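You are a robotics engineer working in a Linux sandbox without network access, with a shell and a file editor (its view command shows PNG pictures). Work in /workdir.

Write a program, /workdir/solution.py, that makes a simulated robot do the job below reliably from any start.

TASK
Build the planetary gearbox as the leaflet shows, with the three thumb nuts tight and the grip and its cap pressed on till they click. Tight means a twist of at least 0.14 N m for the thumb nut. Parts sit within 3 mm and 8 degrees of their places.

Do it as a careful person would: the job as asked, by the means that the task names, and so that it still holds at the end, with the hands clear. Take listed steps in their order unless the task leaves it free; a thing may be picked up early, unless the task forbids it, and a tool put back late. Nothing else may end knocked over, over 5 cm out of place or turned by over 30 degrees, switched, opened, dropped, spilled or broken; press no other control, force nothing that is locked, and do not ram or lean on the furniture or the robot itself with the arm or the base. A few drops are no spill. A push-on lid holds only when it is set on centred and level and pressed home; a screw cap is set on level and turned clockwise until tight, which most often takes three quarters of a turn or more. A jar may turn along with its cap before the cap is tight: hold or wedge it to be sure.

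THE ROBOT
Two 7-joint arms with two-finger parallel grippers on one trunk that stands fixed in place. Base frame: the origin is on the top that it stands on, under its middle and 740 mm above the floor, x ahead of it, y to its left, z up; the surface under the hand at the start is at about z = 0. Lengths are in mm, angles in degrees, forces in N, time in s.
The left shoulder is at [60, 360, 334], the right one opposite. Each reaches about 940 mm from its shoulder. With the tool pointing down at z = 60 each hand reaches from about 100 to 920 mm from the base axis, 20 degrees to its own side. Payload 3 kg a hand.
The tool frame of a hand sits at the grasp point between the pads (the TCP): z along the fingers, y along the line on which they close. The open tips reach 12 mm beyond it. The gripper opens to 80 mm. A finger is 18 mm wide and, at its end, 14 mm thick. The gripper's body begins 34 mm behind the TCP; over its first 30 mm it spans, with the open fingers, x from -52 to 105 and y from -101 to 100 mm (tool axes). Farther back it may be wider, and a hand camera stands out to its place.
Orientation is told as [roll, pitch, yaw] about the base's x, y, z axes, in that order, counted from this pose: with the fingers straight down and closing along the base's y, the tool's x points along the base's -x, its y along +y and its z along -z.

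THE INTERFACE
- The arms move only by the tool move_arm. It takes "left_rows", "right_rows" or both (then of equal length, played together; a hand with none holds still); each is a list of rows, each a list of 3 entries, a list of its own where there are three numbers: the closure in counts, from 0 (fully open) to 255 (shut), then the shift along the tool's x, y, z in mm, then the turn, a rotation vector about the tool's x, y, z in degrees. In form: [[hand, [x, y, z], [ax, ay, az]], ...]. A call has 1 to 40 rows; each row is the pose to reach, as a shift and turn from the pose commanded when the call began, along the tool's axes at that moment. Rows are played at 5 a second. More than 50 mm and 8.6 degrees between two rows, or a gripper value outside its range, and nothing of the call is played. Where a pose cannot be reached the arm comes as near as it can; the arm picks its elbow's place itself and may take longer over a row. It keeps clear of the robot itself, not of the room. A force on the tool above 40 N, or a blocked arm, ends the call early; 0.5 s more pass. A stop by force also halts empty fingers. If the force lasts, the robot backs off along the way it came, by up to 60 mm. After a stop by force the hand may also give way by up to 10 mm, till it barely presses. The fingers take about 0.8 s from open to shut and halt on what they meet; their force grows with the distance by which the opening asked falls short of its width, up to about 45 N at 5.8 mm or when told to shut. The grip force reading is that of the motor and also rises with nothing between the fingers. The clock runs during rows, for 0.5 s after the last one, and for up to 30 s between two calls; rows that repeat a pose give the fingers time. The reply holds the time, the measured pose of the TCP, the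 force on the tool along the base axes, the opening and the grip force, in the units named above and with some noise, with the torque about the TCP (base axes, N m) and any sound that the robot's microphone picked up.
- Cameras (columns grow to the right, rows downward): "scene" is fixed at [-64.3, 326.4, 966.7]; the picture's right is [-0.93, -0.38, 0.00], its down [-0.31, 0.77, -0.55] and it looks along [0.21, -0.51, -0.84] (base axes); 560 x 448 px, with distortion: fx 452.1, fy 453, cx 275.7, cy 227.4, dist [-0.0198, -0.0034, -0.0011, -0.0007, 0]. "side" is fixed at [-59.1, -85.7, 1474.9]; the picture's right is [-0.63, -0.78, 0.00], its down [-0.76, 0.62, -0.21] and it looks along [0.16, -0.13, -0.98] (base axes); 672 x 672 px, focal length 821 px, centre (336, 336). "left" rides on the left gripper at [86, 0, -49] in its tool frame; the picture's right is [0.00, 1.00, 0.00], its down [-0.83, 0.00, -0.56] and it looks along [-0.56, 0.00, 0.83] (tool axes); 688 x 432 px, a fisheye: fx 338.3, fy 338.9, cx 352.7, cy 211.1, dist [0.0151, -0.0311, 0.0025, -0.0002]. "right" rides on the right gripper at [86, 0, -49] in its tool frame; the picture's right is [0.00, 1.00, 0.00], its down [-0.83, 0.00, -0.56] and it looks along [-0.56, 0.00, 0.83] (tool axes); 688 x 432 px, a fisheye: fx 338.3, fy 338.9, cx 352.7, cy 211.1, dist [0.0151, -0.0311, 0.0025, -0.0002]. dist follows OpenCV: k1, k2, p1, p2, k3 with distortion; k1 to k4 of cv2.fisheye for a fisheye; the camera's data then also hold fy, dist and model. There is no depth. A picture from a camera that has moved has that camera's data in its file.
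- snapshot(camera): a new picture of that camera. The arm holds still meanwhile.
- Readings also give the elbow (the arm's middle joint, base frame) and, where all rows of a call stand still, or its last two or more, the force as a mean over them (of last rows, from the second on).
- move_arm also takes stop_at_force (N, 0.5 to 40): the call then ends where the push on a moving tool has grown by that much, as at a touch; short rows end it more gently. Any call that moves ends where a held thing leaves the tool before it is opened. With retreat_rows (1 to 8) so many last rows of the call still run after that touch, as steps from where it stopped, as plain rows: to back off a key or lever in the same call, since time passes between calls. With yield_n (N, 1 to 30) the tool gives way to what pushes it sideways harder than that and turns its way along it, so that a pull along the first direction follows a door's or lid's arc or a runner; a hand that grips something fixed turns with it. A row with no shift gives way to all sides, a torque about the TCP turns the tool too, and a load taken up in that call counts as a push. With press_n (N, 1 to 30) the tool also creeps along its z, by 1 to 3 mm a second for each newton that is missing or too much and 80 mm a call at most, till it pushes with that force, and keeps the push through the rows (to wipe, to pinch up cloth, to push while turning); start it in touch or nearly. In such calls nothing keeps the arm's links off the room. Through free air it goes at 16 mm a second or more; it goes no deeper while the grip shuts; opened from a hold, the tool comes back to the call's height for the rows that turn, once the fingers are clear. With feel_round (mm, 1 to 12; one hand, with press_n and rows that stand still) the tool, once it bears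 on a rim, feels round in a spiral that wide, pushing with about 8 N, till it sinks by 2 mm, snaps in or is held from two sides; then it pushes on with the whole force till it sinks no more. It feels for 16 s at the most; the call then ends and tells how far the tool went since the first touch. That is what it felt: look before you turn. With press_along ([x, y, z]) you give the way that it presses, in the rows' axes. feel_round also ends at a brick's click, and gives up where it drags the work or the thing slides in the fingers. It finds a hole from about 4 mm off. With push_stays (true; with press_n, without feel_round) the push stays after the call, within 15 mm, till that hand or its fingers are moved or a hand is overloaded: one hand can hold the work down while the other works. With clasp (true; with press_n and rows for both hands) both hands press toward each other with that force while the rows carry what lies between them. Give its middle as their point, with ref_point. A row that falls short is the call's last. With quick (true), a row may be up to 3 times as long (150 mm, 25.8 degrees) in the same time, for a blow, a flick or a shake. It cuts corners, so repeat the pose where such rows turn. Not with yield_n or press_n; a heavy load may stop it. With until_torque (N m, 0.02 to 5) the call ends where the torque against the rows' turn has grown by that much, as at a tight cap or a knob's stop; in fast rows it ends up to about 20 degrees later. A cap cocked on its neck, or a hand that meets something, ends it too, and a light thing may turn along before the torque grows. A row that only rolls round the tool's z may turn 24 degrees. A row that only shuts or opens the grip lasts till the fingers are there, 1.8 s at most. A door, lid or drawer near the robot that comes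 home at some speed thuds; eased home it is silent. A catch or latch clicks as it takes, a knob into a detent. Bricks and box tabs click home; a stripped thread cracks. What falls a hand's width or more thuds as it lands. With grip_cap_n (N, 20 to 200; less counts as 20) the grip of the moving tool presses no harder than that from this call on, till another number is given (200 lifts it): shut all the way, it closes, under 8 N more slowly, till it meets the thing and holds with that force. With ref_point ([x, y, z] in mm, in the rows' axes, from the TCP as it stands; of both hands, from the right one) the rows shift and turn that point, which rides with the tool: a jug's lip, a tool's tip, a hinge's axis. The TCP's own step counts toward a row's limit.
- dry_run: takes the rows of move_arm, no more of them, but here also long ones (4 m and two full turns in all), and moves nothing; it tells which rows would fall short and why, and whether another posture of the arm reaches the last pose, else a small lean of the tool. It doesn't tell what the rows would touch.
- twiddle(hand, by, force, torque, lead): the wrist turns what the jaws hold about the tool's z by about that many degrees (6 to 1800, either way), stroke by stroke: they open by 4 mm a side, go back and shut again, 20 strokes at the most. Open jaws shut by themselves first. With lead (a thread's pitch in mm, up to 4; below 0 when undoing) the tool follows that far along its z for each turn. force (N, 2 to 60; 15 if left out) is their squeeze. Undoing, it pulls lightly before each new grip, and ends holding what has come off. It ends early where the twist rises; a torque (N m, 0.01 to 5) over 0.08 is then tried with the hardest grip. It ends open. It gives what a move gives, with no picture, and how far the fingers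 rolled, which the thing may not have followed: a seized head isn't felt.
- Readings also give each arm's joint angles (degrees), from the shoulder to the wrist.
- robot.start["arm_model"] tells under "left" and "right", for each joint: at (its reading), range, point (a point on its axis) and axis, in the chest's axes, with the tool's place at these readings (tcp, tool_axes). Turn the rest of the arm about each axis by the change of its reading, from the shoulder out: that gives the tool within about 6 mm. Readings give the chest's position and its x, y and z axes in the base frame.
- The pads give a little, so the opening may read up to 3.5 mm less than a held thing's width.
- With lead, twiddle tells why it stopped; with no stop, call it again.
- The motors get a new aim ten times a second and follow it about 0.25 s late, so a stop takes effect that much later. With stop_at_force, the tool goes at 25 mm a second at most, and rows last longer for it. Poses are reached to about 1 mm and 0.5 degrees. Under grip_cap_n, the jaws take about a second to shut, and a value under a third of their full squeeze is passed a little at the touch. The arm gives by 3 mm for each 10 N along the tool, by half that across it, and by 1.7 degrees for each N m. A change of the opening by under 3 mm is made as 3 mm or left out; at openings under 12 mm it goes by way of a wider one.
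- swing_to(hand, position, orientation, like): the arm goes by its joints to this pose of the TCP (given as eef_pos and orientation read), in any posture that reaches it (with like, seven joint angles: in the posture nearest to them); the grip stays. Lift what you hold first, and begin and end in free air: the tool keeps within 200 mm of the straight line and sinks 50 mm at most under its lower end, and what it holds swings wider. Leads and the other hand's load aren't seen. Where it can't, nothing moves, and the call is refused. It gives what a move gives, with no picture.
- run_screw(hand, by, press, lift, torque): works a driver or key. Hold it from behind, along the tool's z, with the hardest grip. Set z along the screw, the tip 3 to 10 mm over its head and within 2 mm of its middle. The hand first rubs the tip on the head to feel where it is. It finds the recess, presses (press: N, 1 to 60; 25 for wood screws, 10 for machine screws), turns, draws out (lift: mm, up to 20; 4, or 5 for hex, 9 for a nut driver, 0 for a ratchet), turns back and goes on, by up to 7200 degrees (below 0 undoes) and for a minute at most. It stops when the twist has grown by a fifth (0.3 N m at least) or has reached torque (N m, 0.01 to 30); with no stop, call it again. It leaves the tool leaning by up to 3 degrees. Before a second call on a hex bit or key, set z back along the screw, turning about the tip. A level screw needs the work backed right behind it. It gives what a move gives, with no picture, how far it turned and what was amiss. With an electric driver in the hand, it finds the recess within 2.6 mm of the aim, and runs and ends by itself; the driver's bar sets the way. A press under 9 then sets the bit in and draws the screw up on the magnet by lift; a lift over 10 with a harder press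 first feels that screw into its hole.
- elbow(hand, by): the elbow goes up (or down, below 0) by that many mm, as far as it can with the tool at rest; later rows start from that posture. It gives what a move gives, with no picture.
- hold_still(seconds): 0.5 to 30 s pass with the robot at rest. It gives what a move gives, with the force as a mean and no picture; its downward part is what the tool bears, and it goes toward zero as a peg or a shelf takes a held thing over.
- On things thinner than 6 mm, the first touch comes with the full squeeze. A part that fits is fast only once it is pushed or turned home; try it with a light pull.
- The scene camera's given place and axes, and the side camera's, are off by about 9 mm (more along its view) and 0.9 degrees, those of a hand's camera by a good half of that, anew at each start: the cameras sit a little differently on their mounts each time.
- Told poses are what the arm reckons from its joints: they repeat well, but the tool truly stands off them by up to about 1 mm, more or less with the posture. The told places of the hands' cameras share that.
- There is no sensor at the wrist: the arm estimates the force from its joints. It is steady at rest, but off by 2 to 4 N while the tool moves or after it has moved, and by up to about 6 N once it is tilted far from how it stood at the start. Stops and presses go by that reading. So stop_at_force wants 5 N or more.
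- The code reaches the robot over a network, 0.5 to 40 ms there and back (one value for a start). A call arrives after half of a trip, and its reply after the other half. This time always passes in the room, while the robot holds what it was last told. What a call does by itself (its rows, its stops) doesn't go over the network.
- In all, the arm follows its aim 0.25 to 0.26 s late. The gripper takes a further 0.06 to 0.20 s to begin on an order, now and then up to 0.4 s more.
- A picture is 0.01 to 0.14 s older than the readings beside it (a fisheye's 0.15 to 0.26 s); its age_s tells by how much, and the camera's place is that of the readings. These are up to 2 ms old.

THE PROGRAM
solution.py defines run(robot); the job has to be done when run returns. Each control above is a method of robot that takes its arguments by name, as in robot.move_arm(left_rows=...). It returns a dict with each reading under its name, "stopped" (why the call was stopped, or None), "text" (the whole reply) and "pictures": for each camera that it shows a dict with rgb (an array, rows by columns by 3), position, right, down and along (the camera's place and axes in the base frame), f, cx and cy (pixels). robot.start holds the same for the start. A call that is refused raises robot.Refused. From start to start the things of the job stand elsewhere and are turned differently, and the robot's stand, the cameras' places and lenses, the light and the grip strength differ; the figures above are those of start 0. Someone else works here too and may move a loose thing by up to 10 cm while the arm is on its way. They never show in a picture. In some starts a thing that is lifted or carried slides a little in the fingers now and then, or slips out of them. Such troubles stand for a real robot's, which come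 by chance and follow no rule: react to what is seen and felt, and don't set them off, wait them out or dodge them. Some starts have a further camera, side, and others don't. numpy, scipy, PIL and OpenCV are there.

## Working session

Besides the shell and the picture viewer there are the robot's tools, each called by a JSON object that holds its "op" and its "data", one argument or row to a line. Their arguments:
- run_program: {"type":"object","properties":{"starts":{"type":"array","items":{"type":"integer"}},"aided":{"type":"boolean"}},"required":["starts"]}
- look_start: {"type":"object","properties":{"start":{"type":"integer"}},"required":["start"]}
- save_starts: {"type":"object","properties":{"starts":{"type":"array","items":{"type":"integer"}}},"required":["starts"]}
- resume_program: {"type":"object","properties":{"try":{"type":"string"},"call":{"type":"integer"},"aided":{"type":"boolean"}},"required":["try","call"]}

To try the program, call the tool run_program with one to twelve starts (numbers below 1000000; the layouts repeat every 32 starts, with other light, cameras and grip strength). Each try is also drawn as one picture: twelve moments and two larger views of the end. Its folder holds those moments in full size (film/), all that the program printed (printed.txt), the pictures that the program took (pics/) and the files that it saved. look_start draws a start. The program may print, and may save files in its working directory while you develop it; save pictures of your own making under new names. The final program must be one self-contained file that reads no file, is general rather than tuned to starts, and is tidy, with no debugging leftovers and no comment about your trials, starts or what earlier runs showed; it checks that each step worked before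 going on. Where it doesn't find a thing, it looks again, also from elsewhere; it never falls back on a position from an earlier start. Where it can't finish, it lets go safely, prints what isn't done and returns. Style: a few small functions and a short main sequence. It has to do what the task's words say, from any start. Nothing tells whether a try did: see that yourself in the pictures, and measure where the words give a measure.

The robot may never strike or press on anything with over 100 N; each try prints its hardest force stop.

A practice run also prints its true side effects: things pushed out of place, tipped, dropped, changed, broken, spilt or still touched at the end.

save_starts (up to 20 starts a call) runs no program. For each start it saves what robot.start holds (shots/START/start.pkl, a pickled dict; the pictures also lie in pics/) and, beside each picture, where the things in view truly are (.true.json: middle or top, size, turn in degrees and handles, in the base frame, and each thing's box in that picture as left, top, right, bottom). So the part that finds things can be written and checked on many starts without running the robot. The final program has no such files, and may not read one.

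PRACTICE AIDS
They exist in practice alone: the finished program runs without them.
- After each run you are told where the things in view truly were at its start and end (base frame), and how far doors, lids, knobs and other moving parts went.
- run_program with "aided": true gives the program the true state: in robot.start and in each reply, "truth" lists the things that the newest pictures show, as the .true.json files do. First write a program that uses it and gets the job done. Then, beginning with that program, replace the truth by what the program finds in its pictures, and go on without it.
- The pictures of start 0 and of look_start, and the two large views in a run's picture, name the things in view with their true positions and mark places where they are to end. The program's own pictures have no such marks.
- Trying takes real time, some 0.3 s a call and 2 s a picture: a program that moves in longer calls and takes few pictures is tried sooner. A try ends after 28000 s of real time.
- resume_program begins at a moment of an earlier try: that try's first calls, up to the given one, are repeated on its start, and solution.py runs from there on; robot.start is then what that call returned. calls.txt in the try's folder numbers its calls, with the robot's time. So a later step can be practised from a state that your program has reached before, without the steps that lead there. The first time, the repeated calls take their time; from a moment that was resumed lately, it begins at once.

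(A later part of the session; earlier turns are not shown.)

```bash
cd /workdir/dev; cat s1_basics.py s2_room.py s2b_parts.py
```

```text
"""Builds the planetary gearbox of the leaflet with two arms and their hand cameras.

Lengths are in mm and angles in degrees; a pose is a 4 x 4 matrix in the base frame.
"""
import contextlib
import copy
from dataclasses import dataclass

import cv2
import numpy as np
from scipy import ndimage
from scipy.optimize import least_squares
from scipy.spatial.transform import Rotation

UP = np.array([0.0, 0.0, 1.0])


class Trouble(Exception):
    """A step did not work out; it may be tried again."""


def frame(position=(0, 0, 0), rotvec=(0, 0, 0)):
    result = np.eye(4)
    result[:3, :3] = Rotation.from_rotvec(rotvec, degrees=True).as_matrix()
    result[:3, 3] = position
    return result


def about(point, rotvec):
    """A turn about a point."""
    return frame(point, rotvec) @ frame(-np.asarray(point))


def tool_pose(position, yaw=0.0, pitch=0.0, roll=0.0):
    """The tool's pose for an orientation as the robot tells it."""
    result = frame(position)
    result[:3, :3] = Rotation.from_euler("xyz", [roll, pitch, yaw], degrees=True).as_matrix() * [-1, 1, -1]
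    return result


MOUNT = np.array([[0, -0.8269, -0.5623, 86], [1, 0, 0, 0], [0, -0.5623, 0.8269, -49], [0, 0, 0, 1]])


def viewing_pose(eye, target, yaw):
    """The tool's pose that has its camera at the eye, looking at the target, turned by about that yaw."""
    along = np.subtract(target, eye) / length(np.subtract(target, eye))
    down = np.cross(along, polar(1, yaw + 90))
    down /= length(down)
    camera = frame(eye)
    camera[:3, :3] = np.transpose([np.cross(down, along), down, along])
    return camera @ np.linalg.inv(MOUNT)


def carry(pose, points):
    return np.asarray(points, float) @ pose[:3, :3].T + pose[:3, 3]


def polar(radius, angle, height=0.0):
    radius, angle, height = np.broadcast_arrays(radius, np.radians(angle), height)
    return np.stack([radius * np.cos(angle), radius * np.sin(angle), height], -1)


def bearing_of(vector):
    return np.degrees(np.arctan2(vector[..., 1], vector[..., 0]))


def tilt_of(pose):
    return np.degrees(np.arccos(np.clip(pose[..., 2, 2], -1, 1)))


def wrap(angle, period=360.0):
    return (angle + period / 2) % period - period / 2


def length(vectors):
    return np.linalg.norm(vectors, axis=-1)


# ---------------------------------------------------------------- what the arms must keep clear of

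def chain(start, end, radius, count):
    """Balls (x, y, z, radius) in a row."""
    return np.c_[np.linspace(start, end, count), np.full(count, radius)]


def placed(balls, poses):
    """The balls as each of the poses carries them: an array [pose, ball, 4]."""
    centres = balls[:, :3] @ poses[:, :3, :3].transpose(0, 2, 1) + poses[:, None, :3, 3]
    return np.concatenate([centres, np.broadcast_to(balls[:, 3:], centres.shape[:2] + (1,))], -1)


def ball_gaps(balls, others):
    """For each ball, the gap to the nearest of the others."""
    squares = (balls[..., :3] ** 2).sum(-1)[..., None] + (others[:, :3] ** 2).sum(-1) \
        - 2 * balls[..., :3] @ others[:, :3].T
    return (np.sqrt(np.maximum(squares, 0)) - others[:, 3]).min(-1) - balls[..., 3]


def drum_gaps(balls, drums):
    """For each ball, the gap to the nearest of some upright drums (x, y, radius, height)."""
    beside = length(balls[..., None, :2] - drums[:, :2]) - drums[:, 2]
    above = balls[..., None, 2] - drums[:, 3]
    outside = np.hypot(np.maximum(beside, 0), np.maximum(above, 0))
    return (outside + np.minimum(np.maximum(beside, above), 0)).min(-1) - balls[..., 3]


def box_gaps(balls, low, high):
    beyond = np.maximum(low - balls[..., :3], balls[..., :3] - high)
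    return length(np.maximum(beyond, 0)) + np.minimum(beyond.max(-1), 0) - balls[..., 3]


MAST = chain((0, 0, 70), (-170, 0, 1000), 26, 36)
MAST_PLATE = np.array([[-95, -26, 103], [78, 26, 115]])
MAST_FOOT = [(-3, 0, 51, 53), (-3, 0, 40, 100)]
LEAFLET_SLOPE = np.array([-0.9, 0.0, 0.436])
LEAFLET_HEIGHT, LEAFLET_WIDTH = 265, 420
BACK_WALL, CLUTTER_FROM, CLUTTER_HEIGHT = 790, 620, 75

# Gaps are told in threes: to the furniture, to what stands on the table, and to the zones that the robot keeps out of.
LEAST_GAPS, AMPLE_GAPS, TRAVEL_GAPS = np.array([[0, 0, -5], [20, 9, 25], [35, 18, 18]])[..., None]


class Room:
    """The walls, the clutter along the table's far edge, the leaflet, the robot's fixed parts and what lies about."""

    def __init__(self, shoulders):
        self.wall = 650.0
        self.leaflet, self.leaflet_reach = frame((430, 0, 0)), 600.0
        self.drums = np.zeros((1, 4))
        self.feet, self.zones = np.array(MAST_FOOT), MAST
        for x, y, _ in shoulders:
            inward = y - 6 * np.sign(y)
            self.feet = np.vstack([self.feet, (x, y, 74, 60), (x, y, 64, 140), (x - 70, y, 96, 25), (x - 55, y, 80, 100)])
            self.zones = np.vstack([self.zones, chain((x + 8, inward, 80), (x - 66, inward, 38), 95, 4),
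                                    chain((x, y, 132), (x, y, 300), 72, 5)])

    def leaflet_gaps(self, points):
        depth, aside, height = np.moveaxis(carry(np.linalg.inv(self.leaflet), points), -1, 0)
        return np.maximum.reduce([LEAFLET_SLOPE[0] * depth + LEAFLET_SLOPE[2] * height,
                                  height - LEAFLET_HEIGHT, abs(aside) - self.leaflet_reach])

    def furniture_gaps(self, balls):
        x, y, z, radius = np.moveaxis(balls, -1, 0)
        clutter = np.maximum(CLUTTER_FROM - x, z - CLUTTER_HEIGHT)
        return np.minimum.reduce([BACK_WALL - x, self.wall - y, self.leaflet_gaps(balls[..., :3]), clutter]) - radius

    def table_gaps(self, balls):
        return np.minimum.reduce([3 * (balls[..., 2] - balls[..., 3]), box_gaps(balls, *MAST_PLATE),
                                  drum_gaps(balls, np.vstack([self.drums, self.feet]))])


# ---------------------------------------------------------------- the parts, as sets of convex solids

def block(x, y, z):
    return np.array(np.meshgrid(x, y, z), float).reshape(3, -1).T


def drum(*rims, at=(0, 0, 0)):
    """A round solid through these rims (radius, height)."""
    return np.vstack([polar(radius, np.arange(0, 360, 10), height) for radius, height in rims]) + at


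def around(count, *solids):
    return [carry(frame(rotvec=360 * k / count * UP), solid) for k in range(count) for solid in solids]


def hoop(inner, outer, heights, count):
    return around(count, np.vstack([polar(r, np.array([-180, 0, 180]) / count, z) for r in (inner, outer) for z in heights]))


def tooth(*sections):
    """A gear's tooth through these sections (radius, half its width), from root to tip; both its ends are ridged."""
    flanks = [block([radius], (-half, half), (2.3, 11.6)) for radius, half in sections]
    return np.vstack(flanks + [block([sections[0][0], sections[1][0]], [0], (0, 14.2))])


@dataclass(eq=False)
class Kind:
    name: str
    hue: str
    solids: list
    radius: float
    height: float
    waist: float           # the height at which it shows widest from above
    blob: tuple            # the inner and outer radius of its colour there
    holds: tuple = ()      # the tool's poses for holding it, in its own frame
    width: float = 0       # what the fingers span then
    period: float = 15     # it looks the same when turned by this
    trials: int = 1        # how many turns to try within the period; 1 for what is round
    rests: tuple = (0,)    # the heights at which its underside may lie
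    drums: tuple = ()      # upright drums (x, y, radius, height) that enclose it
    hidden: tuple = ()     # solids that don't have its colour

    def __post_init__(self):
        self.drums = self.drums or [(0, 0, self.radius, self.height)]
        self.hull = np.vstack(self.solids + list(self.hidden))
        self.berth = max(16, 0.7 * self.radius)  # the room to leave between it and the posts when it is carried
        self.lift = 54 + self.berth


def from_above(*heights):
    return [tool_pose(height * UP) for height in heights]


GEAR = [drum((17, 0), (17, 14))] + around(12, tooth((16, 3.2), (21.2, 2.2), (23.8, 0.7)))
LUG = carry(frame(rotvec=45 * UP), block((80, 103.7), (-9.8, 9.8), (1, 4)))
LOBE = np.vstack([block([21], (-6.3, 6.3), (15.3, 26.4)), block([23.9], (-2.4, 2.4), (15.3, 26.4))])
SPOKE = drum((11.1, 18), (11.1, 26), at=(42, 0, 0)), drum((6.6, 0), (6.6, 18), at=(42, 0, 0)), block((0, 42), (-7.3, 7.3), (18, 26))

PLATE = Kind("base plate", "black", [drum((85.5, 1), (85.5, 14.7))], 86, 15, 12, (0, 85))
BASE = Kind("base", "black", PLATE.solids + around(4, LUG), 104, 60, 12, (0, 85))
BEARING = Kind("bearing", "pink", hoop(6.1, 9.1, [7], 18), 11, 7, 7, (5, 9), from_above(8.5, 14), 22, rests=(15, 0),
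               hidden=[drum((11, 0), (11, 7))])
SUN = Kind("sun gear", "yellow", GEAR + [drum((8.9, 14), (8.9, 32.5)), drum((5.9, 32), (5.9, 43.7), (4.9, 44.7))],
           24, 45, 9, (0, 20), from_above(28), 18, period=30, trials=6, drums=[(0, 0, 24, 14), (0, 0, 9, 45)])
PLANET = Kind("planet gear", "teal", GEAR + [drum((12.9, 14), (12.9, 23.8))], 24, 24, 11, (0, 20), from_above(27.5), 26, period=30, trials=6,
              drums=[(0, 0, 24, 14), (0, 0, 13, 24)])
RING = Kind("ring gear", "orange", hoop(67, 77, (0, 14.7), 36) + around(36, tooth((68, 4.5), (63.4, 2.7), (60.5, 1.2))),
            77, 15, 10, (64, 77), [tool_pose(polar(68.7, 5, 18), yaw) for yaw in (95, -85)], 16.7, period=10, trials=5,
            drums=[(x, y, 10, 15) for x, y, _ in polar(68.5, np.arange(0, 360, 10))])
BRIDGE = Kind("bridge", "white", [drum((17.1, 18), (17.1, 26))] + around(3, *SPOKE),
              53, 26, 25, (10, 17), [tool_pose((24.7, 0, 30.5), yaw) for yaw in (0, 180)], 14.6, period=120, trials=20,
              drums=[(0, 0, 17, 26)] + [(x, y, 11, 26) for r in (24, 42) for x, y, _ in polar(r, [0, 120, 240])])
NUT = Kind("thumb nut", "yellow", [drum((11.9, 4), (12.4, 4.5), (12.4, 13.4), (11.9, 14)), drum((7.8, 0), (7.8, 5))],
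           12.5, 14, 9, (0, 12), from_above(15.5), 24.6)
GRIP = Kind("grip", "red", [drum((23.1, 15.3), (23.1, 26.4)), drum((10, 0), (10, 16)), drum((6, 26), (6, 35))] + around(12, LOBE),
            24, 35, 22, (0, 23), from_above(28.5), 47.8, period=30, trials=6, drums=[(0, 0, 24, 27), (0, 0, 6, 35)])
CAP = Kind("cap", "black", [drum((10.9, 0), (10.9, 10.9), (7.4, 14.4))], 11, 15, 8, (0, 11), from_above(15.5), 22)
COUNTS = {RING: 1, BRIDGE: 1, GRIP: 1, SUN: 1, PLANET: 3, BEARING: 4, NUT: 3, CAP: 1}


@dataclass(eq=False)
class Part:
    kind: Kind
    pose: np.ndarray
    score: float = 1.0
    distance: float = 0.0  # from which it was seen
    askew: bool = False    # it is tipped, or lies on something

    @property
    def place(self):
        return self.pose[:2, 3]

    @property
    def heights(self):
        return carry(self.pose, self.kind.hull)[:, 2]

    def drums(self):
        if self.askew:
            return [(x, y, radius, z + radius) for x, y, z, radius in self.balls()]
        return [(*carry(self.pose, (x, y, 0))[:2], radius, self.pose[2, 3] + height) for x, y, radius, height in self.kind.drums]

    def balls(self):
        balls = [(x, y, z, radius) for x, y, radius, height in self.kind.drums
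                 for z in (0.6 * radius, max(height - radius, 0.6 * radius))]
        return placed(np.array(balls), self.pose[None])[0]


@dataclass(eq=False)
class Seat:
    kind: Kind
    pose: np.ndarray       # in the base's frame
    entry: float           # the height of the part's underside where it first meets something
    short: float = 0       # lowering ends this much above its place

    @property
    def release(self):
        return frame(self.short * UP) @ self.pose

    @property
    def lift(self):
        """From there up to where it is clear of the posts and all else."""
        return max(self.entry, 60) + self.kind.berth - self.release[2, 3]


POSTS = polar(42, [0, 120, 240])
SEATS = ([Seat(BEARING, frame(14.5 * UP), 22, 3.5)] + [Seat(BEARING, frame(post + 14.5 * UP), 60, 12) for post in POSTS]
         + [Seat(SUN, frame(13.7 * UP), 22)] + [Seat(PLANET, frame(post + 13.7 * UP, 15 * UP), 60) for post in POSTS]
         + [Seat(RING, frame(12 * UP), 28), Seat(BRIDGE, frame(21 * UP), 60)]
         + [Seat(NUT, frame(post + 47.3 * UP), 60, 7.2) for post in POSTS]
         + [Seat(GRIP, frame(48 * UP), 59, 1.3), Seat(CAP, frame(74.8 * UP), 83, 1.3)])
```

```bash
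cd /workdir/dev; cat s3_arm.py
```

```text
# ---------------------------------------------------------------- one arm

HAND = np.vstack([chain((0, -77, -59), (0, 77, -59), 25, 7), chain((0, -75, -78), (0, 75, -78), 27, 5),
                  chain((-36, -8, -54), (-36, 8, -54), 18, 2), chain((-36, 0, -80), (0, 0, -115), 22, 2),
                  chain((40, 0, -85), (72, 0, -62), 10, 3), (94, 0, -60, 17), chain((0, 0, -245), (0, 0, -135), 47, 4)])
HAND_ZONE = np.vstack([HAND, chain((0, -69, -42), (0, 69, -42), 32, 7)])  # the hand as the robot itself reckons it
NO_LOAD = np.zeros((0, 4))
PARKED = np.array([0, -25, 0, 95, 0, 110, 0], float)
EASY = np.array([0, 10, 0, 130, 0, 40, 0], float)
POSTURES = [(swivel, 15 + 0.4 * abs(swivel), -swivel, 130, 0, 45) for swivel in (0, 25, -25, 55, -55, 85, -85)] \
    + [(10, 20, 0, 158, 148, 0), (-10, 20, 0, 158, -148, 0)]  # these two turn the wrist over, to reach near the arm's foot


def fingers(opening):
    pads = [chain((x, side * (opening / 2 + 7), 5), (x, side * (opening / 2 + 7), -8), 7, 2)
            for x in (-3, 3) for side in (-1, 1)]
    knees = [chain((0, side * (opening / 2 + 13), -19), (0, side * (opening / 2 + 17), -29), 11, 2) for side in (-1, 1)]
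    return np.vstack(pads + knees)


def raised(tools, lift):
    """The tool's poses that much higher; above the first 20 mm a leaning tool also draws back along its fingers."""
    result = np.array(tools)
    result[..., :3, 3] += lift * UP - 0.8 * max(lift - 20, 0) * result[..., :3, 2] * [1, 1, 0]
    return result


class Kinematics:
    """The joints of one arm, and balls round its links."""

    def __init__(self, start, side):
        model, chest = start["arm_model"][side], np.array(start["chest position"])
        self.zero = np.array(model["at"])
        self.low, self.high = np.array(model["range"]).T
        self.points = point = np.array(model["point"]) + chest
        self.axes = axis = np.array(model["axis"]) / length(np.array(model["axis"]))[:, None]
        self.tool = frame(np.array(model["tcp"]) + chest)
        self.tool[:3, :3] = Rotation.from_matrix(np.transpose(model["tool_axes"])).as_matrix()
        self.shoulder = point[0]
        forearm = axis[4] * np.sign(axis[4] @ (point[3] - point[4]))
        self.body = {0: chain(point[0] - 68 * axis[1], point[0] + 68 * axis[1], 60, 3),
                     1: chain(0.6 * point[0] + 0.4 * point[2], 0.15 * point[0] + 0.85 * point[2], 58, 3),
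                     2: chain(point[3] - 55 * axis[3], point[3] + 55 * axis[3], 57, 3),
                     4: np.vstack([chain(point[4] + 300 * forearm, point[4] + 200 * forearm, 57, 3),
                                   chain(point[4] + 140 * forearm + 60 * axis[5], point[4] + 75 * axis[5], 48, 4),
                                   (*point[4], 50)])}

    def motions(self, postures):
        """How each link is carried away from the model's posture: an array [posture, joint, 4, 4]."""
        angles = np.radians(np.atleast_2d(postures) - self.zero)[..., None, None]
        cross = np.cross(np.eye(3), self.axes[:, None])
        turns = np.eye(3) + np.sin(angles) * cross + (1 - np.cos(angles)) * (cross @ cross)
        result = np.zeros(turns.shape[:2] + (4, 4))
        result[..., :3, :3] = turns
        result[..., :3, 3] = self.points - np.einsum("njab,jb->nja", turns, self.points)
        result[..., 3, 3] = 1
        for joint in range(1, 7):
            result[:, joint] = result[:, joint - 1] @ result[:, joint]
        return result

    def tools(self, postures):
        return self.motions(postures)[:, 6] @ self.tool

    def links(self, postures):
        """Three balls each round the shoulder, upper arm and elbow, then those of the forearm: [posture, ball, 4]."""
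        motions = self.motions(postures)
        return np.concatenate([placed(balls, motions[:, joint]) for joint, balls in self.body.items()], 1)

    def slack(self, postures):
        return np.minimum(postures - self.low, self.high - postures)

    def strain(self, postures):
        """Grows near the joints' limits and in twisted postures."""
        cramped = np.maximum([20, 20, 20, 14, 20, 25, 30] - self.slack(postures), 0) / 9
        return (cramped ** 2).sum(1) + (((postures - EASY) / [200, 120, 70, 400, 60, 200, 150]) ** 2).sum(1)

    def seeds(self, goal):
        """Postures of several kinds that point the arm toward the goal."""
        heading, yaw = self.axes[0, 2] * bearing_of(np.array([goal[:3, 3] - self.shoulder, -goal[:3, 0]]))
        return [[heading + first, *middle, wrap(heading + first + middle[1] - middle[3] - yaw + 45) - 45]
                for first, *middle in POSTURES]

    def solve(self, goals, seeds):
        """Postures near the seeds for these tool poses, and whether each gets there."""
        postures = np.array(seeds, float)
        for _ in range(30):
            motions = self.motions(postures)
            tools = motions[:, 6] @ self.tool
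            turn = Rotation.from_matrix(goals[:, :3, :3] @ tools[:, :3, :3].transpose(0, 2, 1)).as_rotvec()
            miss = np.c_[goals[:, :3, 3] - tools[:, :3, 3], 200 * turn]
            axes = np.einsum("njab,jb->nja", motions[..., :3, :3], self.axes)
            points = np.einsum("njab,jb->nja", motions[..., :3, :3], self.points) + motions[..., :3, 3]
            rates = np.concatenate([np.cross(axes, tools[:, None, :3, 3] - points), 200 * axes], -1)
            rates *= np.where(self.slack(postures) < 2.01, 0.2, 1.0)[..., None]
            normal = rates.transpose(0, 2, 1) @ rates + 30 * np.eye(6)
            step = np.degrees(rates @ np.linalg.solve(normal, miss[..., None]))[..., 0]
            step *= np.minimum(1, 25 / (np.abs(step).max(1, keepdims=True) + 1e-9))
            postures = np.clip(postures + step, self.low + 2, self.high - 2)
        return postures, length(miss) < 0.3


class Arm(Kinematics):
    """Plans and makes the moves of one arm."""

    def __init__(self, robot, side, room):
        super().__init__(robot.start, side)
        self.robot, self.side, self.room = robot, side, room
        self.other = None
        self.reading = robot.start
        self.aim, self.closure = self.pose, 0      # what was last commanded
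        self.hover = self.pose[2, 3]               # the height at which the last swing ended
        self.held = None                           # the part in the fingers, placed in the tool's frame
        self.mount, self.base = MOUNT, None        # the camera on the hand, and the base as this arm reckons it
        self.shunned, self.sounds = [], ""         # postures that did not work out, and what was heard
        self.random = np.random.default_rng(0)

    # ---- readings

    def sensed(self, name):
        return np.array(self.reading[f"{self.side}_{name}"], float)

    @property
    def posture(self):
        return self.sensed("joint angles")

    @property
    def opening(self):
        return float(self.sensed("grip_width"))

    @property
    def pose(self):
        return tool_pose(self.sensed("eef_pos"), *self.sensed("orientation")[::-1])

    @property
    def has_lost(self):
        return self.held is not None and self.opening < 3

    @property
    def is_parked(self):
        return np.abs(self.posture - PARKED).max() < 10

    # ---- planning

    def hand_gaps(self, tools, opening, load=NO_LOAD):
        """The hand's three least gaps at each of these poses."""
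        balls = placed(np.vstack([HAND, fingers(opening), load]), tools)
        return np.array([self.room.furniture_gaps(balls).min(1), self.room.table_gaps(balls).min(1),
                         ball_gaps(placed(HAND_ZONE, tools), self.room.zones).min(1)])

    def gaps(self, postures, opening, other_posture=PARKED, load=NO_LOAD):
        """The whole arm's three least gaps in each of these postures."""
        tools, links = self.tools(postures), self.links(postures)
        balls = np.concatenate([links, placed(HAND, tools)], 1)
        other = np.vstack([self.other.links(other_posture)[0], placed(HAND, self.other.tools(other_posture))[0]])
        own = length(balls[:, 14:, None, :3] - links[:, None, :6, :3]) - balls[:, 14:, None, 3] - links[:, None, :6, 3]
        robot = [ball_gaps(balls, other).min(1) - 14, ball_gaps(links[:, 6:], self.room.zones).min(1), own.min((1, 2))]
        return np.minimum(self.hand_gaps(tools, opening, load), [
            self.room.furniture_gaps(links).min(1), self.room.table_gaps(links[:, 6:]).min(1), np.min(robot, 0)])

    def options(self, goals, opening=80, lift=0, costs=0.0):
        """Ways to stand at the goals while the other arm is parked, the best first:
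        (cost, number of the goal, posture that much above it)."""
        goals, costs = np.array(goals), np.broadcast_to(costs, len(goals))
        numbers = np.flatnonzero((self.hand_gaps(goals, opening) > LEAST_GAPS).all(0))
        if not len(numbers):
            return []
        seeds = np.concatenate([self.seeds(goal) for goal in goals[numbers]])
        numbers = np.repeat(numbers, len(POSTURES))
        postures, reached = self.solve(goals[numbers], seeds)
        if not reached.any():
            return []
        numbers, postures = numbers[reached], postures[reached]
        above, fine = self.solve(raised(goals[numbers], lift), postures)
        gaps = np.min([self.gaps(postures + share * (above - postures), opening) for share in (0, 0.5, 1)], 0)
        fine &= (gaps > LEAST_GAPS).all(0)
        for shunned in self.shunned:
            fine &= np.abs(above - shunned).max(1) > 8
        cost = costs[numbers] + np.maximum(self.strain(postures), self.strain(above)) \
            + 7 * (np.maximum(1 - gaps / AMPLE_GAPS, 0) ** 2).sum(0) + length(above - self.posture) / 300
        return [(cost[k], numbers[k], above[k]) for k in np.argsort(cost) if fine[k]]

    def is_free(self, stops):
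        """Whether the way of the joints through these postures is clear; near its ends it may be as tight as they are."""
        postures = np.vstack([np.linspace(a, b, int(np.abs(b - a).max() / 3) + 3) for a, b in zip(stops, stops[1:])])
        load = self.held.balls() + (0, 0, 0, self.held.kind.radius / 3) if self.held else NO_LOAD
        gaps = self.gaps(postures, self.opening, self.other.posture, load)
        tips = self.tools(postures)[:, :3, 3]
        need = np.minimum(*(gaps[:, [k]] - 2 + 0.1 * length(tips - tips[k]) for k in (0, -1)))
        return (gaps >= np.minimum(need, TRAVEL_GAPS)).all()

    def route(self, end):
        """Postures to go through on a clear way to the given one."""
        start = self.posture
        if self.is_free([start, end]):
            return [end]
        for spread in np.linspace(0, 1, 200):
            raised = [posture + (PARKED - posture) * [0, 1, 1, 1, 1, 1, 0] * self.random.uniform(0.03, 0.1 + spread)
                      + self.random.normal(0, 30 * spread, 7) for posture in (start, end)]
            first, second = np.clip(raised, self.low + 5, self.high - 5)
            for way in ([(first + second) / 2, end], [first, second, end]):
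                if self.is_free([start] + way):
                    return way
        raise Trouble(f"the {self.side} arm has no clear way")

    # ---- moves

    def call(self, control, **arguments):
        """Runs one of the robot's controls; returns why it stopped early, if it did."""
        self.reading = getattr(self.robot, control)(**arguments)
        self.sounds += self.reading.get("heard") or ""
        return self.reading["stopped"]

    def rows(self, poses):
        changes = np.linalg.inv(self.aim) @ np.array(poses)
        turns = Rotation.from_matrix(changes[:, :3, :3]).as_rotvec(degrees=True)
        rows = [[self.closure, change[:3, 3].tolist(), turn.tolist()] for change, turn in zip(changes, turns)]
        return {f"{self.side}_rows": rows}

    def poses_to(self, goal, step):
        change = np.linalg.inv(self.aim) @ goal
        shift, turn = change[:3, 3], Rotation.from_matrix(change[:3, :3]).as_rotvec(degrees=True)
        count = int(min(max(length(shift) / step, length(turn) / 8), 39)) + 1
        return [self.aim @ frame(share * shift, share * turn) for share in np.arange(1, count + 1) / count]

    def follow(self, poses, **options):
        stopped = self.call("move_arm", **self.rows(poses), **options)
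        self.aim = self.pose if stopped else poses[-1]
        return stopped

    def check_arrival(self):
        """Raises Trouble if the last move was stopped or fell short."""
        if self.reading["stopped"] or np.abs((self.pose - self.aim) * [60, 60, 60, 1]).max() > 4:
            self.aim = self.pose
            raise Trouble(self.reading["stopped"] or f"the {self.side} arm fell short")

    def go(self, goal, step=40.0, **options):
        """Goes straight to a pose, in rows of that length."""
        self.follow(self.poses_to(goal, step), **options)
        self.check_arrival()

    def retreat(self):
        """Goes up to the height from which it came down, or as near to that as it reaches."""
        rise = self.hover - self.aim[2, 3]
        if rise > 3:
            if self.follow([raised(self.aim, lift) for lift in np.linspace(0, rise, int(rise / 20) + 2)[1:]]):
                raise Trouble(self.reading["stopped"])
            with contextlib.suppress(Trouble):
                self.check_arrival()
            self.hover = self.aim[2, 3]

    def feel(self, goal, step, force):
        """Goes toward a pose till it meets something; returns whether it did."""
        stopped = self.follow(self.poses_to(goal, step), stop_at_force=force)
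        if self.has_lost:
            raise Trouble(f"the {self.held.kind.name} has left the fingers")
        return bool(stopped)

    def can_reach(self, goal):
        return "fall short" not in self.robot.dry_run(**self.rows(self.poses_to(goal, 15)))["text"]

    def hop(self, posture):
        """Goes to a near posture by the joints or, where the robot refuses that, by rows along the same way."""
        goal = self.tools(posture)[0]
        angles = Rotation.from_matrix(goal[:3, :3] * [-1, 1, -1]).as_euler("xyz", degrees=True)
        try:
            self.call("swing_to", hand=self.side, position=goal[:3, 3].tolist(), orientation=angles.tolist(),
                      like=posture.tolist())
            self.aim = goal
        except self.robot.Refused:
            poses = self.tools(np.linspace(self.posture, posture, 41)[1:])
            if "fall short" in self.robot.dry_run(**self.rows(poses))["text"]:
                raise Trouble(f"the {self.side} arm can't take that way") from None
            self.follow(poses)
        self.hover = self.pose[2, 3]
        self.check_arrival()

    def swing(self, end):
        """Goes to a posture through free air, with the other arm parked."""
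        if not self.other.is_parked and end is not PARKED:
            self.other.swing(PARKED)
        for stop in self.route(end):
            start = self.posture
            for posture in np.linspace(start, stop, int(np.abs(stop - start).max() / 70) + 2)[1:]:
                self.hop(posture)

    def try_above(self, goal, posture):
        """Swings to a posture above a goal; tells whether it got there and could go on down."""
        try:
            self.swing(posture)
            if self.can_reach(goal):
                return True
        except Trouble:
            if self.has_lost:
                raise
        self.shunned.append(posture)
        if self.reading["stopped"]:
            raise Trouble(self.reading["stopped"])
        return False

    def go_above(self, goals, opening=80, lift=0, costs=0.0):
        """Swings to the handiest of these poses, or that much above it, and returns its number."""
        for _ in range(6):
            for _, number, posture in self.options(goals, opening, lift, costs)[:1]:
                if self.try_above(goals[number], posture):
                    return number
        raise Trouble(f"the {self.side} arm can't get there")

    def grip(self, opening):
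        self.closure = int(round(255 * (1 - opening / 80)))
        self.follow([self.aim] * 3)

    def let_go(self, opening):
        self.held = None
        self.grip(opening)
        self.retreat()

    def look(self):
        self.call("hold_still", seconds=0.5)
        picture = self.robot.snapshot(camera=self.side)["pictures"][self.side]
        return View(picture, self.pose, self.mount, self.opening)
```

```bash
cd /workdir/dev; cat s4_sight.py
```

```text
# ---------------------------------------------------------------- pictures

def ramp(values, none, full):
    return np.clip((values - none) / (full - none), 0, 1)


HUES = {  # how much a pixel looks like each colour, from its redness, blueness and brightness against the wood's
    "teal": lambda red, blue, light: ramp(red, -0.25, -0.75),
    "red": lambda red, blue, light: ramp(red, 0.1, 0.5) * ramp(blue + 0.4 * red, -0.05, 0.1),
    "pink": lambda red, blue, light: ramp(blue, 0.1, 0.2) * np.maximum(
        ramp(red, -0.14, 0.16), ramp((red + 0.15) * light, 0.015, 0.06) * ramp(light, 1.5, 1.2)),
    "yellow": lambda red, blue, light: ramp(blue, -0.1, -0.45) * ramp(red + 0.25 * blue, 0.2, 0.1),
    "orange": lambda red, blue, light: ramp(red, 0.1, 0.35) * ramp(blue + 0.4 * red, 0.15, 0.0),
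    "white": lambda red, blue, light: ramp(blue, 0.06, 0.2) * ramp(abs(red + 0.14), 0.25, 0.15) * ramp(light, 0.4, 0.55),
    "steel": lambda red, blue, light: ramp(light, 0.35, 0.75) * ramp(blue, 0.05, 0.15),
    "black": lambda red, blue, light: ramp(light - np.clip(blue, 0, 0.25), 0.55, 0.3) * ramp(abs(red + 0.05), 0.4, 0.3),
}


def pick(image, pixels):
    """An image's values at these places (column, row); zero outside it."""
    places = pixels.reshape(-1, pixels.shape[-2], 2).astype(np.float32)
    return cv2.remap(image, places, None, cv2.INTER_LINEAR).reshape(pixels.shape[:-1] + image.shape[2:])


def hand_solids(opening):
    """The fingers and the gripper's body, as its camera sees them."""
    half = opening / 2
    knee = block((-11, 11), (half + 11, half + 27), [-27])
    finger = [block((-10, 10), (half - 1, half + 15), (-11, 11)),
              np.vstack([block((-10, 10), (half + 2, half + 15), [-9]), knee]),
              np.vstack([knee, block((-13, 13), (half + 5, half + 30), [-38])])]
    body = [block((-20, 20), (y, y + 25), (-60, -34)) for y in range(-100, 100, 25)]
    return finger + [solid * [1, -1, 1] for solid in finger] + body


class View:
    """A picture from a hand camera, with the tool's pose and the camera's mount."""

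    def __init__(self, picture, tool, mount, opening):
        self.tool, self.mount = tool, mount
        self.focus = np.array([picture["f"], picture["fy"]])
        self.centre = np.array([picture["cx"], picture["cy"]])
        self.lens = np.r_[picture["dist"][::-1], 1]
        self.rgb = cv2.GaussianBlur(picture["rgb"].astype(np.float32), (0, 0), 0.7) + 4
        green = self.rgb[..., 1]
        red, blue = np.log(self.rgb[..., 0] / green), np.log(self.rgb[..., 2] / green)
        self.wood = (abs(red - 0.24) < 0.16) & (abs(blue + 0.42) < 0.25)
        wood = ndimage.binary_erosion(self.wood & (green > 50), iterations=3)
        if wood.sum() < 500:
            raise Trouble("the picture does not show the table")
        self.tones = red - np.median(red[wood]), blue - np.median(blue[wood]), green / np.median(green[wood])
        self.hues = {}
        rows, columns = np.indices(green.shape)
        in_lens = np.hypot(columns - self.centre[0], rows - self.centre[1]) < 1.02 * self.focus[0]
        self.clear = (in_lens * (1 - self.cover(hand_solids(opening), tool))).astype(np.float32)

    def hue(self, name):
        if name not in self.hues:
            self.hues[name] = HUES[name](*self.tones).astype(np.float32) * self.clear
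        return self.hues[name]

    def without(self, parts):
        """The same view, less what these parts fill."""
        view = copy.copy(self)
        view.hues = {}
        for part in parts:
            view.clear = view.clear * (1 - cv2.dilate(self.cover(part.kind.solids, part.pose), np.ones((5, 5))))
        return view

    def wood_round(self, place, radius):
        """Whether bare table shows round a place."""
        return pick(self.wood.astype(np.float32), self.project(place + polar(radius, np.arange(0, 360, 15)))).mean() > 0.5

    def project(self, points, nudge=np.eye(4)):
        local = carry(np.linalg.inv(self.tool @ self.mount @ nudge), points)
        aside = length(local[..., :2]) + 1e-9
        angle = np.minimum(np.arctan2(aside, local[..., 2]), 1.5)
        return local[..., :2] * (angle * np.polyval(self.lens, angle ** 2) / aside)[..., None] * self.focus + self.centre

    def cover(self, solids, pose):
        """The pixels that these convex solids fill."""
        image = np.zeros(self.rgb.shape[:2], np.uint8)
        for solid in solids:
            corners = np.round(16 * self.project(carry(pose, solid))).astype(np.int32)
            cv2.fillConvexPoly(image, cv2.convexHull(corners), 1, shift=4)
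        return image


def contrast(inside, margin):
    """A filter that takes the mean round a shape from the mean in it."""
    band = cv2.dilate(inside, cv2.getStructuringElement(cv2.MORPH_ELLIPSE, (2 * margin + 1,) * 2)) - inside
    return (inside / max(inside.sum(), 1) - band / max(band.sum(), 1)).astype(np.float32)


def spots(view, kind, grid):
    """Places on a level grid where the picture may show such a part, the likeliest first."""
    step = length(grid[1, 0] - grid[0, 0])
    plan = pick(view.hue(kind.hue), view.project(grid + kind.waist * UP))
    size = int(kind.radius / step) + 6
    inside = np.zeros((2 * size + 1,) * 2, np.uint8)
    cv2.circle(inside, (size, size), round(kind.blob[1] / step), 1, -1)
    if kind.blob[0]:
        cv2.circle(inside, (size, size), int(kind.blob[0] / step), 0, -1)
    score = cv2.filter2D(plan, -1, contrast(inside, 4), borderType=cv2.BORDER_CONSTANT)
    peaks = (score == ndimage.maximum_filter(score, int(kind.radius / step) + 3)) & (score > 0.12)
    return grid[peaks][np.argsort(-score[peaks])]


def align(view, kind, pose, reach):
    """Slides the model by up to that many mm, and turns it, till it covers its colour best: (contrast, pose)."""
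    middle = carry(pose, kind.waist * UP)
    rates = (view.project(middle + np.eye(3)[:2]) - view.project(middle)).T
    pad = int(reach * length(rates).max()) + 2
    image = cv2.copyMakeBorder(view.hue(kind.hue) + 0.3 * (1 - view.clear), *[pad] * 4, cv2.BORDER_CONSTANT, value=0.3)
    best = (-1, pose)
    for yaw in np.linspace(0, kind.period, kind.trials, endpoint=False):
        turned = pose @ frame(rotvec=yaw * UP)
        template = contrast(view.cover(kind.solids, turned), 3)
        x, y, width, height = cv2.boundingRect((template != 0).astype(np.uint8))
        if width:
            scores = cv2.matchTemplate(image[y:y + height + 2 * pad, x:x + width + 2 * pad],
                                       template[y:y + height, x:x + width], cv2.TM_CCORR)
            _, score, _, place = cv2.minMaxLoc(scores)
            shift = np.linalg.lstsq(rates, np.subtract(place, pad), rcond=0.05)[0]
            best = max(best, (score, frame([*shift, 0]) @ turned), key=lambda found: found[0])
    return best


def outline(view, solids, pose):
    """Points on the silhouette of convex solids, in their own frame, and the way out of it in the picture."""
    points, normals = [], []
    for solid in solids:
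        corners = view.project(carry(pose, solid))
        order = cv2.convexHull(corners.astype(np.float32), returnPoints=False)[:, 0]
        sides = corners[np.roll(order, -1)] - corners[order]
        ends = np.r_[0, np.cumsum(length(sides))]
        side, share = np.divmod(np.interp(np.arange(0, ends[-1], 2), ends, np.arange(len(ends))), 1)
        side = side.astype(int) % len(order)
        points.append(solid[order[side]] * (1 - share[:, None]) + solid[np.roll(order, -1)[side]] * share[:, None])
        normals.append(sides[side, ::-1] * [1, -1] / length(sides[side])[:, None])
    points, normals = np.vstack(points), np.vstack(normals)
    beyond = view.project(carry(pose, points))[:, None] + normals[:, None] * [[2], [3.5]]
    outer = pick(view.cover(solids, pose).astype(np.float32), beyond).max(1) < 0.6
    return points[outer], normals[outer]


def find_edges(view, kind, pose, reach):
    """The points of the model's outline near which its colour ends, with those edges and their normals.

    Also counts the points that are in sight and those that lie right on an edge.
    """
    points, normals = outline(view, kind.solids, pose)
    if not len(points):
        return points, normals, normals, np.zeros(2)
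    pixels = view.project(carry(pose, points))
    steps = np.arange(-reach - 2, reach + 2.1, 0.5)
    probes = pixels[:, None] + steps[:, None] * normals[:, None]
    likeness, colour, clear = (pick(image, probes) for image in (view.hue(kind.hue), view.rgb, view.clear))
    clear = np.minimum(clear[:, :-8], clear[:, 8:]) > 0.9
    fall = (likeness[:, :-8] - likeness[:, 8:]) * clear
    slope = length(colour[:, 3:-5] - colour[:, 5:-3]) * ramp(fall, 0.1, 0.6) * (1 - 0.5 * (steps[4:-4] / reach) ** 2)
    best = slope.argmax(1)
    weights = (slope * (abs(np.arange(slope.shape[1]) - best[:, None]) < 3)) ** 3 + 1e-12
    offsets = weights @ steps[4:-4] / weights.sum(1)
    seen = clear[:, clear.shape[1] // 2]
    good = seen & (fall[np.arange(len(best)), best] > 0.25)
    counts = np.array([seen.sum(), (good & (abs(offsets) < 1.3)).sum()])
    return points[good], (pixels + offsets[:, None] * normals)[good], normals[good], counts


def fit(views, kind, pose, slack, reaches=(5, 3, 2), pivot=None, mount_slack=None):
    """Moves the model till its outline lies on the pictures' edges; returns the pose and the share that does.

    The slack tells how freely it shifts and turns in the pivot's axes; with mount_slack the camera's mount gives too.
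    """
    pivot = pose if pivot is None else pivot
    slack = np.r_[slack, np.zeros(6) if mount_slack is None else mount_slack]
    free, change = slack > 0, np.zeros(12)

    def moved(values):
        change[free] = values
        return pivot @ frame(change[:3], change[3:6]) @ np.linalg.inv(pivot) @ pose, frame(change[6:9], change[9:])

    def misses(values):
        trial, nudge = moved(values)
        pixels = np.concatenate([((view.project(carry(trial, points), np.linalg.inv(nudged) @ nudge) - edges) * normals).sum(1)
                                 for view, (points, edges, normals, _) in zip(views, found)])
        return np.r_[pixels / (1 + pixels ** 2) ** 0.25, values / slack[free]]  # far edges count for less

    current, nudged = moved(change[free])
    for reach in reaches:
        found = [find_edges(view, kind, current, reach) for view in views]
        current, nudge = moved(least_squares(misses, change[free], max_nfev=10).x)
        for view in views:
            view.mount = view.mount @ np.linalg.inv(nudged) @ nudge
        nudged = nudge
    counts = np.array([find_edges(view, kind, current, 2)[3] for view in views])
    return current, counts[:, 1] / np.maximum(counts[:, 0], 25)


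def table_grid(centre, half_depth, half_width):
    x, y = np.meshgrid(np.arange(-half_depth, half_depth, 2.0), np.arange(-half_width, half_width, 2.0), indexing="ij")
    return np.stack([x + centre[0], y + centre[1], 0 * x], -1)


def locate(view, kind, guess, reach=8.0, rise=0.0):
    """The upright part near this guess, with a score from 0 to 1."""
    strength, pose = align(view, kind, guess, reach)
    if strength < 0.2:
        return Part(kind, pose, 0.0)
    pose, shares = fit([view], kind, pose, [10, 10, rise, 0, 0, 5 * (kind.trials > 1)], (4, 2))
    return Part(kind, pose, shares[0] * min(1.0, 0.35 + strength))


def patch(view, kind, point):
    """The pixels (column, row) of the patch of a kind's colour that lies most plainly about a point on the table."""
    labels, _ = ndimage.label(view.hue(kind.hue) > 0.5)
    near = view.cover([drum((kind.radius + 10, 0), (kind.radius + 10, 50))], frame([*point[:2], 0]))
    inside, sizes = (np.bincount(values, minlength=labels.max() + 2)[1:] for values in (labels[near > 0], labels.ravel()))
    return np.argwhere(labels == np.argmax(inside ** 3 / (sizes + 1) ** 2) + 1)[:, ::-1]


def rough_pose(views, kind, point):
    """The pose in which the model reaches as far as its colour does, in all directions of all pictures."""
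    def misses(values):
        corners = carry(frame(values[:3], values[3:]), np.vstack(kind.solids) - kind.waist * UP)
        return np.concatenate([(view.project(corners) @ ways).max(0) - reach for view, reach in zip(views, reaches)])

    ways = polar(1, np.arange(0, 360, 15))[:, :2].T
    reaches = [(patch(view, kind, point) @ ways).max(0, initial=-999) for view in views]
    turns = Rotation.random(16, random_state=0).as_rotvec(degrees=True)
    best = min((least_squares(misses, [*point[:2], 15, *turn], loss="soft_l1", max_nfev=40) for turn in [UP, *turns]),
               key=lambda result: result.cost).x
    return frame(best[:3], best[3:]) @ frame(-kind.waist * UP)


def examine(views, kind, point):
    """The part near a point, in whatever way it lies; of ways that look alike, one that rests flat on the table."""
    rough, flip = rough_pose(views, kind, point), about(kind.waist * UP, (180, 0, 0))
    x, y, _ = carry(rough, kind.waist * UP)
    level = frame((x, y, 0), bearing_of(rough[:3, 0]) * UP)
    guesses = [(rough, 1), (rough @ flip, 1), (frame((kind.height - 2 * kind.waist) * UP) @ level @ flip, 0)] \
        + [(frame(rest * UP) @ level, 0) for rest in kind.rests]
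    found = []
    for guess, free in guesses:
        for spin in (0, 1 / 3, -1 / 3)[:kind.trials if kind not in (BEARING, RING) or guess[2, 2] > -0.1 else 0]:
            pose = guess @ frame(rotvec=spin * min(kind.period, 30) * UP)
            pose, shares = fit(views, kind, pose, [5, 5, 5 * free, 10 * free, 10 * free, 10], (8, 5, 3, 2),
                               pose @ frame(kind.waist * UP))
            part = Part(kind, pose, shares.mean(), askew=bool(free or pose[2, 2] < 0))
            found.append((part.score - free * 0.04 * min(2 + abs(part.heights.min()), 5), part))
    return max(found, key=lambda entry: entry[0])[1]


def find_leaflet(views):
    """The pose of the leaflet's front edge, where white paper begins over its whole width; None if it doesn't show."""
    best = (0.45, None)
    for yaw in np.arange(-10, 11):
        pose = frame((520, 0, 0), yaw * UP)
        grid = carry(pose, table_grid((0, 0), 140, 560))
        pixels = [view.project(grid) for view in views]
        white = sum(pick(view.hue("white"), at) for view, at in zip(views, pixels))
        seen = sum(pick(view.clear, at) for view, at in zip(views, pixels))
        strips = cv2.blur(white / np.maximum(seen, 0.5), (LEAFLET_WIDTH // 2, 3))
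        _, score, _, (column, row) = cv2.minMaxLoc(strips[4:] - strips[:-4])
        if score > best[0]:
            best = (score, frame(grid[row + 2, column], yaw * UP))
    return best[1]
```

```bash
cd /workdir/dev; cat s5_bench.py
```

```text
# ---------------------------------------------------------------- the table and what lies on it

LUGS = polar(94, [45, 135, 225, 315])
LUG_CORNERS = polar(98, np.add.outer([41, 49], [0, 90, 180, 270]).ravel(), 4)
CALIBRATION = [  # the hand's turn and lean, and its place over the base
    (0, 0, (-40, 0, 220)), (0, 0, (0, 50, 110)), (40, 22, (0, 0, 120)), (85, 0, (0, 0, 100)), (20, 0, (0, -50, 110)),
    (-40, 0, (0, 0, 100)), (-85, 22, (0, 0, 120)), (-105, 0, (-40, 0, 220)), (-145, 0, (0, 0, 100))]
OUTLOOKS = [  # for the right hand, mirrored for the left: the eye, what it looks at, the yaw
    ((350, -230, 420), (350, -230, 0), 0), ((190, 70, 380), (140, 90, 0), 15), ((280, -540, 400), (220, -540, 0), -45),
    ((470, -150, 330), (470, -150, 0), 30), ((430, -450, 330), (430, -450, 0), -30), ((250, -130, 280), (150, -130, 0), 60),
    ((130, -640, 330), (60, -540, 0), -80), ((330, -340, 260), (230, -340, 0), 0)]
SIGHTS = np.array([(yaw, rise) for yaw in range(0, 360, 30) for rise in (56, 80, 105)])  # for looking at one spot


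def turned(pose, period):
    """The poses in which a part looks just the same."""
    return np.array([pose @ frame(rotvec=yaw * UP) for yaw in np.arange(0, 360, period)])


class Bench:
    """Knows the two arms, the base, the loose parts and the parts that are built in."""

    def __init__(self, robot):
        self.room = Room([Kinematics(robot.start, side).shoulder for side in ("right", "left")])
        self.arms = [Arm(robot, side, self.room) for side in ("right", "left")]
        self.arms[0].other, self.arms[1].other = self.arms[::-1]
        self.base = None
        self.loose, self.built, self.pegs = [], [], []
        self.stray = None            # a part that was let go or lost and not seen since, where it was last
        self.builder = self.arms[0]  # the arm that gets best at the seat in hand
        self.vain_hunts = 0

    def built_parts(self):
        return [Part(seat.kind, self.base @ seat.pose) for seat in self.built]

    def parts(self):
        return self.loose + self.built_parts()

    # ---- obstacles

    def mind(self, but=None, building=False):
        """Tells the room what stands on the table, but for one part; when building, the base's plate doesn't count."""
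        drums = [(*place, 26, 6) for place in self.pegs] + [(*place, 4, 22) for place in self.pegs]
        drums += [drum for part in self.parts() if part is not but for drum in part.drums()]
        drums += [(*post[:2], 4, 60) for post in carry(self.base, POSTS)]
        if not building:
            drums += [(*self.base[:2, 3], 86, 15)] + [(*lug[:2], 13, 7) for lug in carry(self.base, LUGS)]
        self.room.drums = np.array(drums)

    def on_table(self, place):
        """Whether a place is on the table, off the leaflet and the robot."""
        return (-70 < place[0] < CLUTTER_FROM + 20 and abs(place[1] - self.base[1, 3]) < 650
                and self.room.leaflet_gaps(np.r_[place, 0]) > 0 and drum_gaps(np.r_[place, 0, 0], self.room.feet) > 0)

    def lies_free(self, place):
        return self.on_table(place) and length(place - self.base[:2, 3]) > 88

    # ---- looking

    def whole_table(self):
        return table_grid((300, self.base[1, 3]), 380, 660)

    def plain(self, view, kind):
        """The view less the known parts of that kind's colour."""
        return view.without([part for part in self.parts() if part.kind.hue == kind.hue])

    def off_base(self, view, kind):
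        """The view less the base, for a kind that has its colour."""
        return view.without([Part(BASE, self.base)]) if kind.hue == BASE.hue else view

    def rest_of(self, view, kind):
        """The view less all known things that could be mixed up with a loose part of that kind."""
        return self.off_base(self.plain(view, kind), kind)

    def candidates(self, view, kind, grid):
        """The loose parts of a kind that a picture shows; a bearing lies on its holder or on the bare table."""
        for rest in kind.rests:
            places = [place for place in spots(view, kind, grid + rest * UP) if self.lies_free(place[:2])
                      and (len(kind.rests) == 1 or view.wood_round(place + 3 * UP, 16) == (rest == 0))]
            for place in places[:COUNTS[kind] + 4]:
                part = locate(view, kind, frame(place))
                part.distance = length(view.tool[:3, 3] - place)
                if part.score > 0.62 and part.distance < 650:
                    yield part

    def notice(self, view, centre=None, reach=150, kinds=COUNTS):
        """Notes the loose parts that a picture shows round a place, or anywhere, and returns them."""
        grid = self.whole_table() if centre is None else table_grid(centre, reach, reach)
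        view, noticed = view.without(self.built_parts()), []
        for kind in kinds:
            noticed += [part for part in self.candidates(self.off_base(view, kind), kind, grid)
                        if not any(overlap(part, other) for other in noticed + self.loose)]
        for part in noticed:
            same = [other for other in self.loose if other.kind is part.kind and length(other.place - part.place) < 18]
            if all(part.distance < other.distance + 60 or part.distance < 200 for other in same):
                self.loose = [other for other in self.loose if other not in same] + [part]
            if part.pose[2, 3] > 10 and all(length(peg - part.place) > 18 for peg in self.pegs):
                self.pegs.append(part.place)
        self.mind()
        return [part for part in noticed if part in self.loose]

    def missing(self):
        return [kind for kind, count in COUNTS.items() if sum(part.kind is kind for part in self.loose + self.built) < count]

    def outlook(self, arm, number):
        """A picture of the table from high up, or None where the arm can't take it."""
        eye, target, yaw = OUTLOOKS[number]
        side = np.array([1, 1 if arm.side == "right" else -1, 1])
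        eye, target = eye * side, target * side
        eye[1] = min(eye[1], self.room.wall - 230)
        try:
            arm.go_above([viewing_pose(eye, target, side[1] * yaw + turn) for turn in (0, 15, -15)])
            return arm.look()
        except Trouble:
            return None

    def find_base(self):
        for number in (0, 3, 1, 5):
            for arm in self.arms:
                view = self.outlook(arm, number)
                places = spots(view, PLATE, table_grid((340, 0), 220, 420)) if view else []
                for base in (locate(view, PLATE, frame(place), 25, 10) for place in places[:3]):
                    if base.score > 0.6:
                        self.base = frame([*base.place, 0])
                        self.room.wall = base.place[1] + 850
                        return self.mind()
        raise Trouble("the base is not to be seen")

    def calibrate(self, arm):
        """Finds how the camera sits on the hand, and the base as this arm reckons, from pictures all round the base."""
        heading, views = bearing_of(self.base[:3, 3] - arm.shoulder), []
        for turn, lean, offset in CALIBRATION:
            goals = [frame(self.base[:3, 3], (heading + turn + more) * UP) @ frame(rotvec=(0, lean, 0)) @ tool_pose(offset)
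                     for more in (0, -12, 12)]
            if arm.options(goals):
                arm.go_above(goals)
                views.append(arm.look())
        pose, _ = fit(views, PLATE, self.base, [20, 20, 3, 0, 0, 0], (40, 20, 10, 5), mount_slack=[8, 8, 8, 1, 1, 1])
        pose = max(turned(pose, 1), key=lambda base: sum(
            pick(view.hue("steel"), view.project(carry(base, POSTS + 57 * UP))).sum()
            + pick(view.hue("black"), view.project(carry(base, LUG_CORNERS))).sum() for view in views))
        pose, shares = fit(views, BASE, pose, [20, 20, 3, 0, 0, 3], (6, 3, 2), mount_slack=[8, 8, 8, 1, 1, 1])
        if len(views) < 5 or np.median(shares) < 0.7:
            raise Trouble(f"the {arm.side} camera's pictures of the base don't agree")
        arm.mount = views[0].mount
        arm.base = self.base = pose
        self.mind()

    def survey(self):
        """Finds the base, the leaflet and the parts."""
        for arm in self.arms:
            arm.go(frame((-30, 0, 70)) @ arm.aim)
            arm.swing(PARKED)
        self.find_base()
        views = []
        for arm in self.arms:
            self.calibrate(arm)
            views += [view for view in (self.outlook(arm, number) for number in (1, 0, 2)) if view]
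        leaflet = find_leaflet(views)
        if leaflet is not None:
            self.room.leaflet, self.room.leaflet_reach = leaflet, LEAFLET_WIDTH / 2 + 15
        for view in views:
            self.notice(view)
        for arm in self.arms:
            for number in range(3, len(OUTLOOKS)):
                view = self.outlook(arm, number) if self.missing() else None
                if view:
                    self.notice(view, kinds=self.missing())

    def close_ups(self, arms, point, distance=150, costs=0.0):
        """Yields pictures of a point from three sides, taken by the handiest of these arms."""
        yaws, rises = SIGHTS.T
        eyes = distance * polar(-np.cos(np.radians(rises)), yaws, np.sin(np.radians(rises)))
        goals, costs = [viewing_pose(point + eye, point, yaw) for eye, yaw in zip(eyes, yaws)], costs + rises / 6
        self.mind()
        arm = min(arms, key=lambda arm: min([way[0] for way in arm.options(goals, arm.opening, 0, costs)] + [np.inf]))
        for _ in range(3):
            number = arm.go_above(goals, arm.opening, 0, costs)
            yield arm.look()
            costs = costs + 20 * (length(eyes - eyes[number]) < 0.7 * distance)

    def lookouts(self, last):
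        """Yields pictures of the table, first round the place where a part was last."""
        with contextlib.suppress(Trouble):
            yield from self.close_ups(self.arms, np.r_[last, 0], 280)
        yield from filter(None, (self.outlook(arm, number) for arm in self.arms for number in range(len(OUTLOOKS))))

    def hunt(self, kind, last):
        """Looks for a part that may lie anywhere and any way up, by examining the spots of its colour."""
        tried = []
        for view in self.lookouts(last):
            points = spots(self.rest_of(view, kind), kind, self.whole_table())
            points = [point for point in points if self.on_table(point[:2]) and length(point - view.tool[:3, 3]) < 550]
            for point in sorted(points[:5], key=lambda point: length(point[:2] - last))[:2]:
                if all(length(point - other) > 25 for other in tried):
                    tried.append(point)
                    with contextlib.suppress(Trouble):
                        views = [self.rest_of(view, kind) for view in self.close_ups(self.arms, point + 25 * UP)]
                        part = examine(views, kind, point)
                        if part.score > 0.7 and length(carry(part.pose, kind.waist * UP) - point) < 45 + kind.radius:
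                            part.askew |= not self.lies_free(part.place)
                            return self.loose.append(part)
        self.vain_hunts += 1

    def find(self, kind):
        """The loose parts of a kind, or only the one that is askew; looks for a stray one first."""
        if self.stray or all(part.kind is not kind for part in self.loose):
            last, self.stray = self.stray.place if self.stray else self.base[:2, 3], None
            self.hunt(kind, last)
        parts = [part for part in self.loose if part.kind is kind]
        if not parts:
            raise Trouble(f"no {kind.name} is to be seen")
        return [part for part in parts if part.askew] or parts

    def park(self):
        for arm in self.arms:
            if not arm.is_parked:
                arm.swing(PARKED)


def overlap(part, other):
    """Whether a part would lie within a thing of the same look: a nut in the sun gear, a cap in a bearing's shadow."""
    gap = length(part.place - other.place)
    return (part.kind, other.kind) in ((NUT, SUN), (CAP, BEARING), (BEARING, GRIP)) and gap < 30
```

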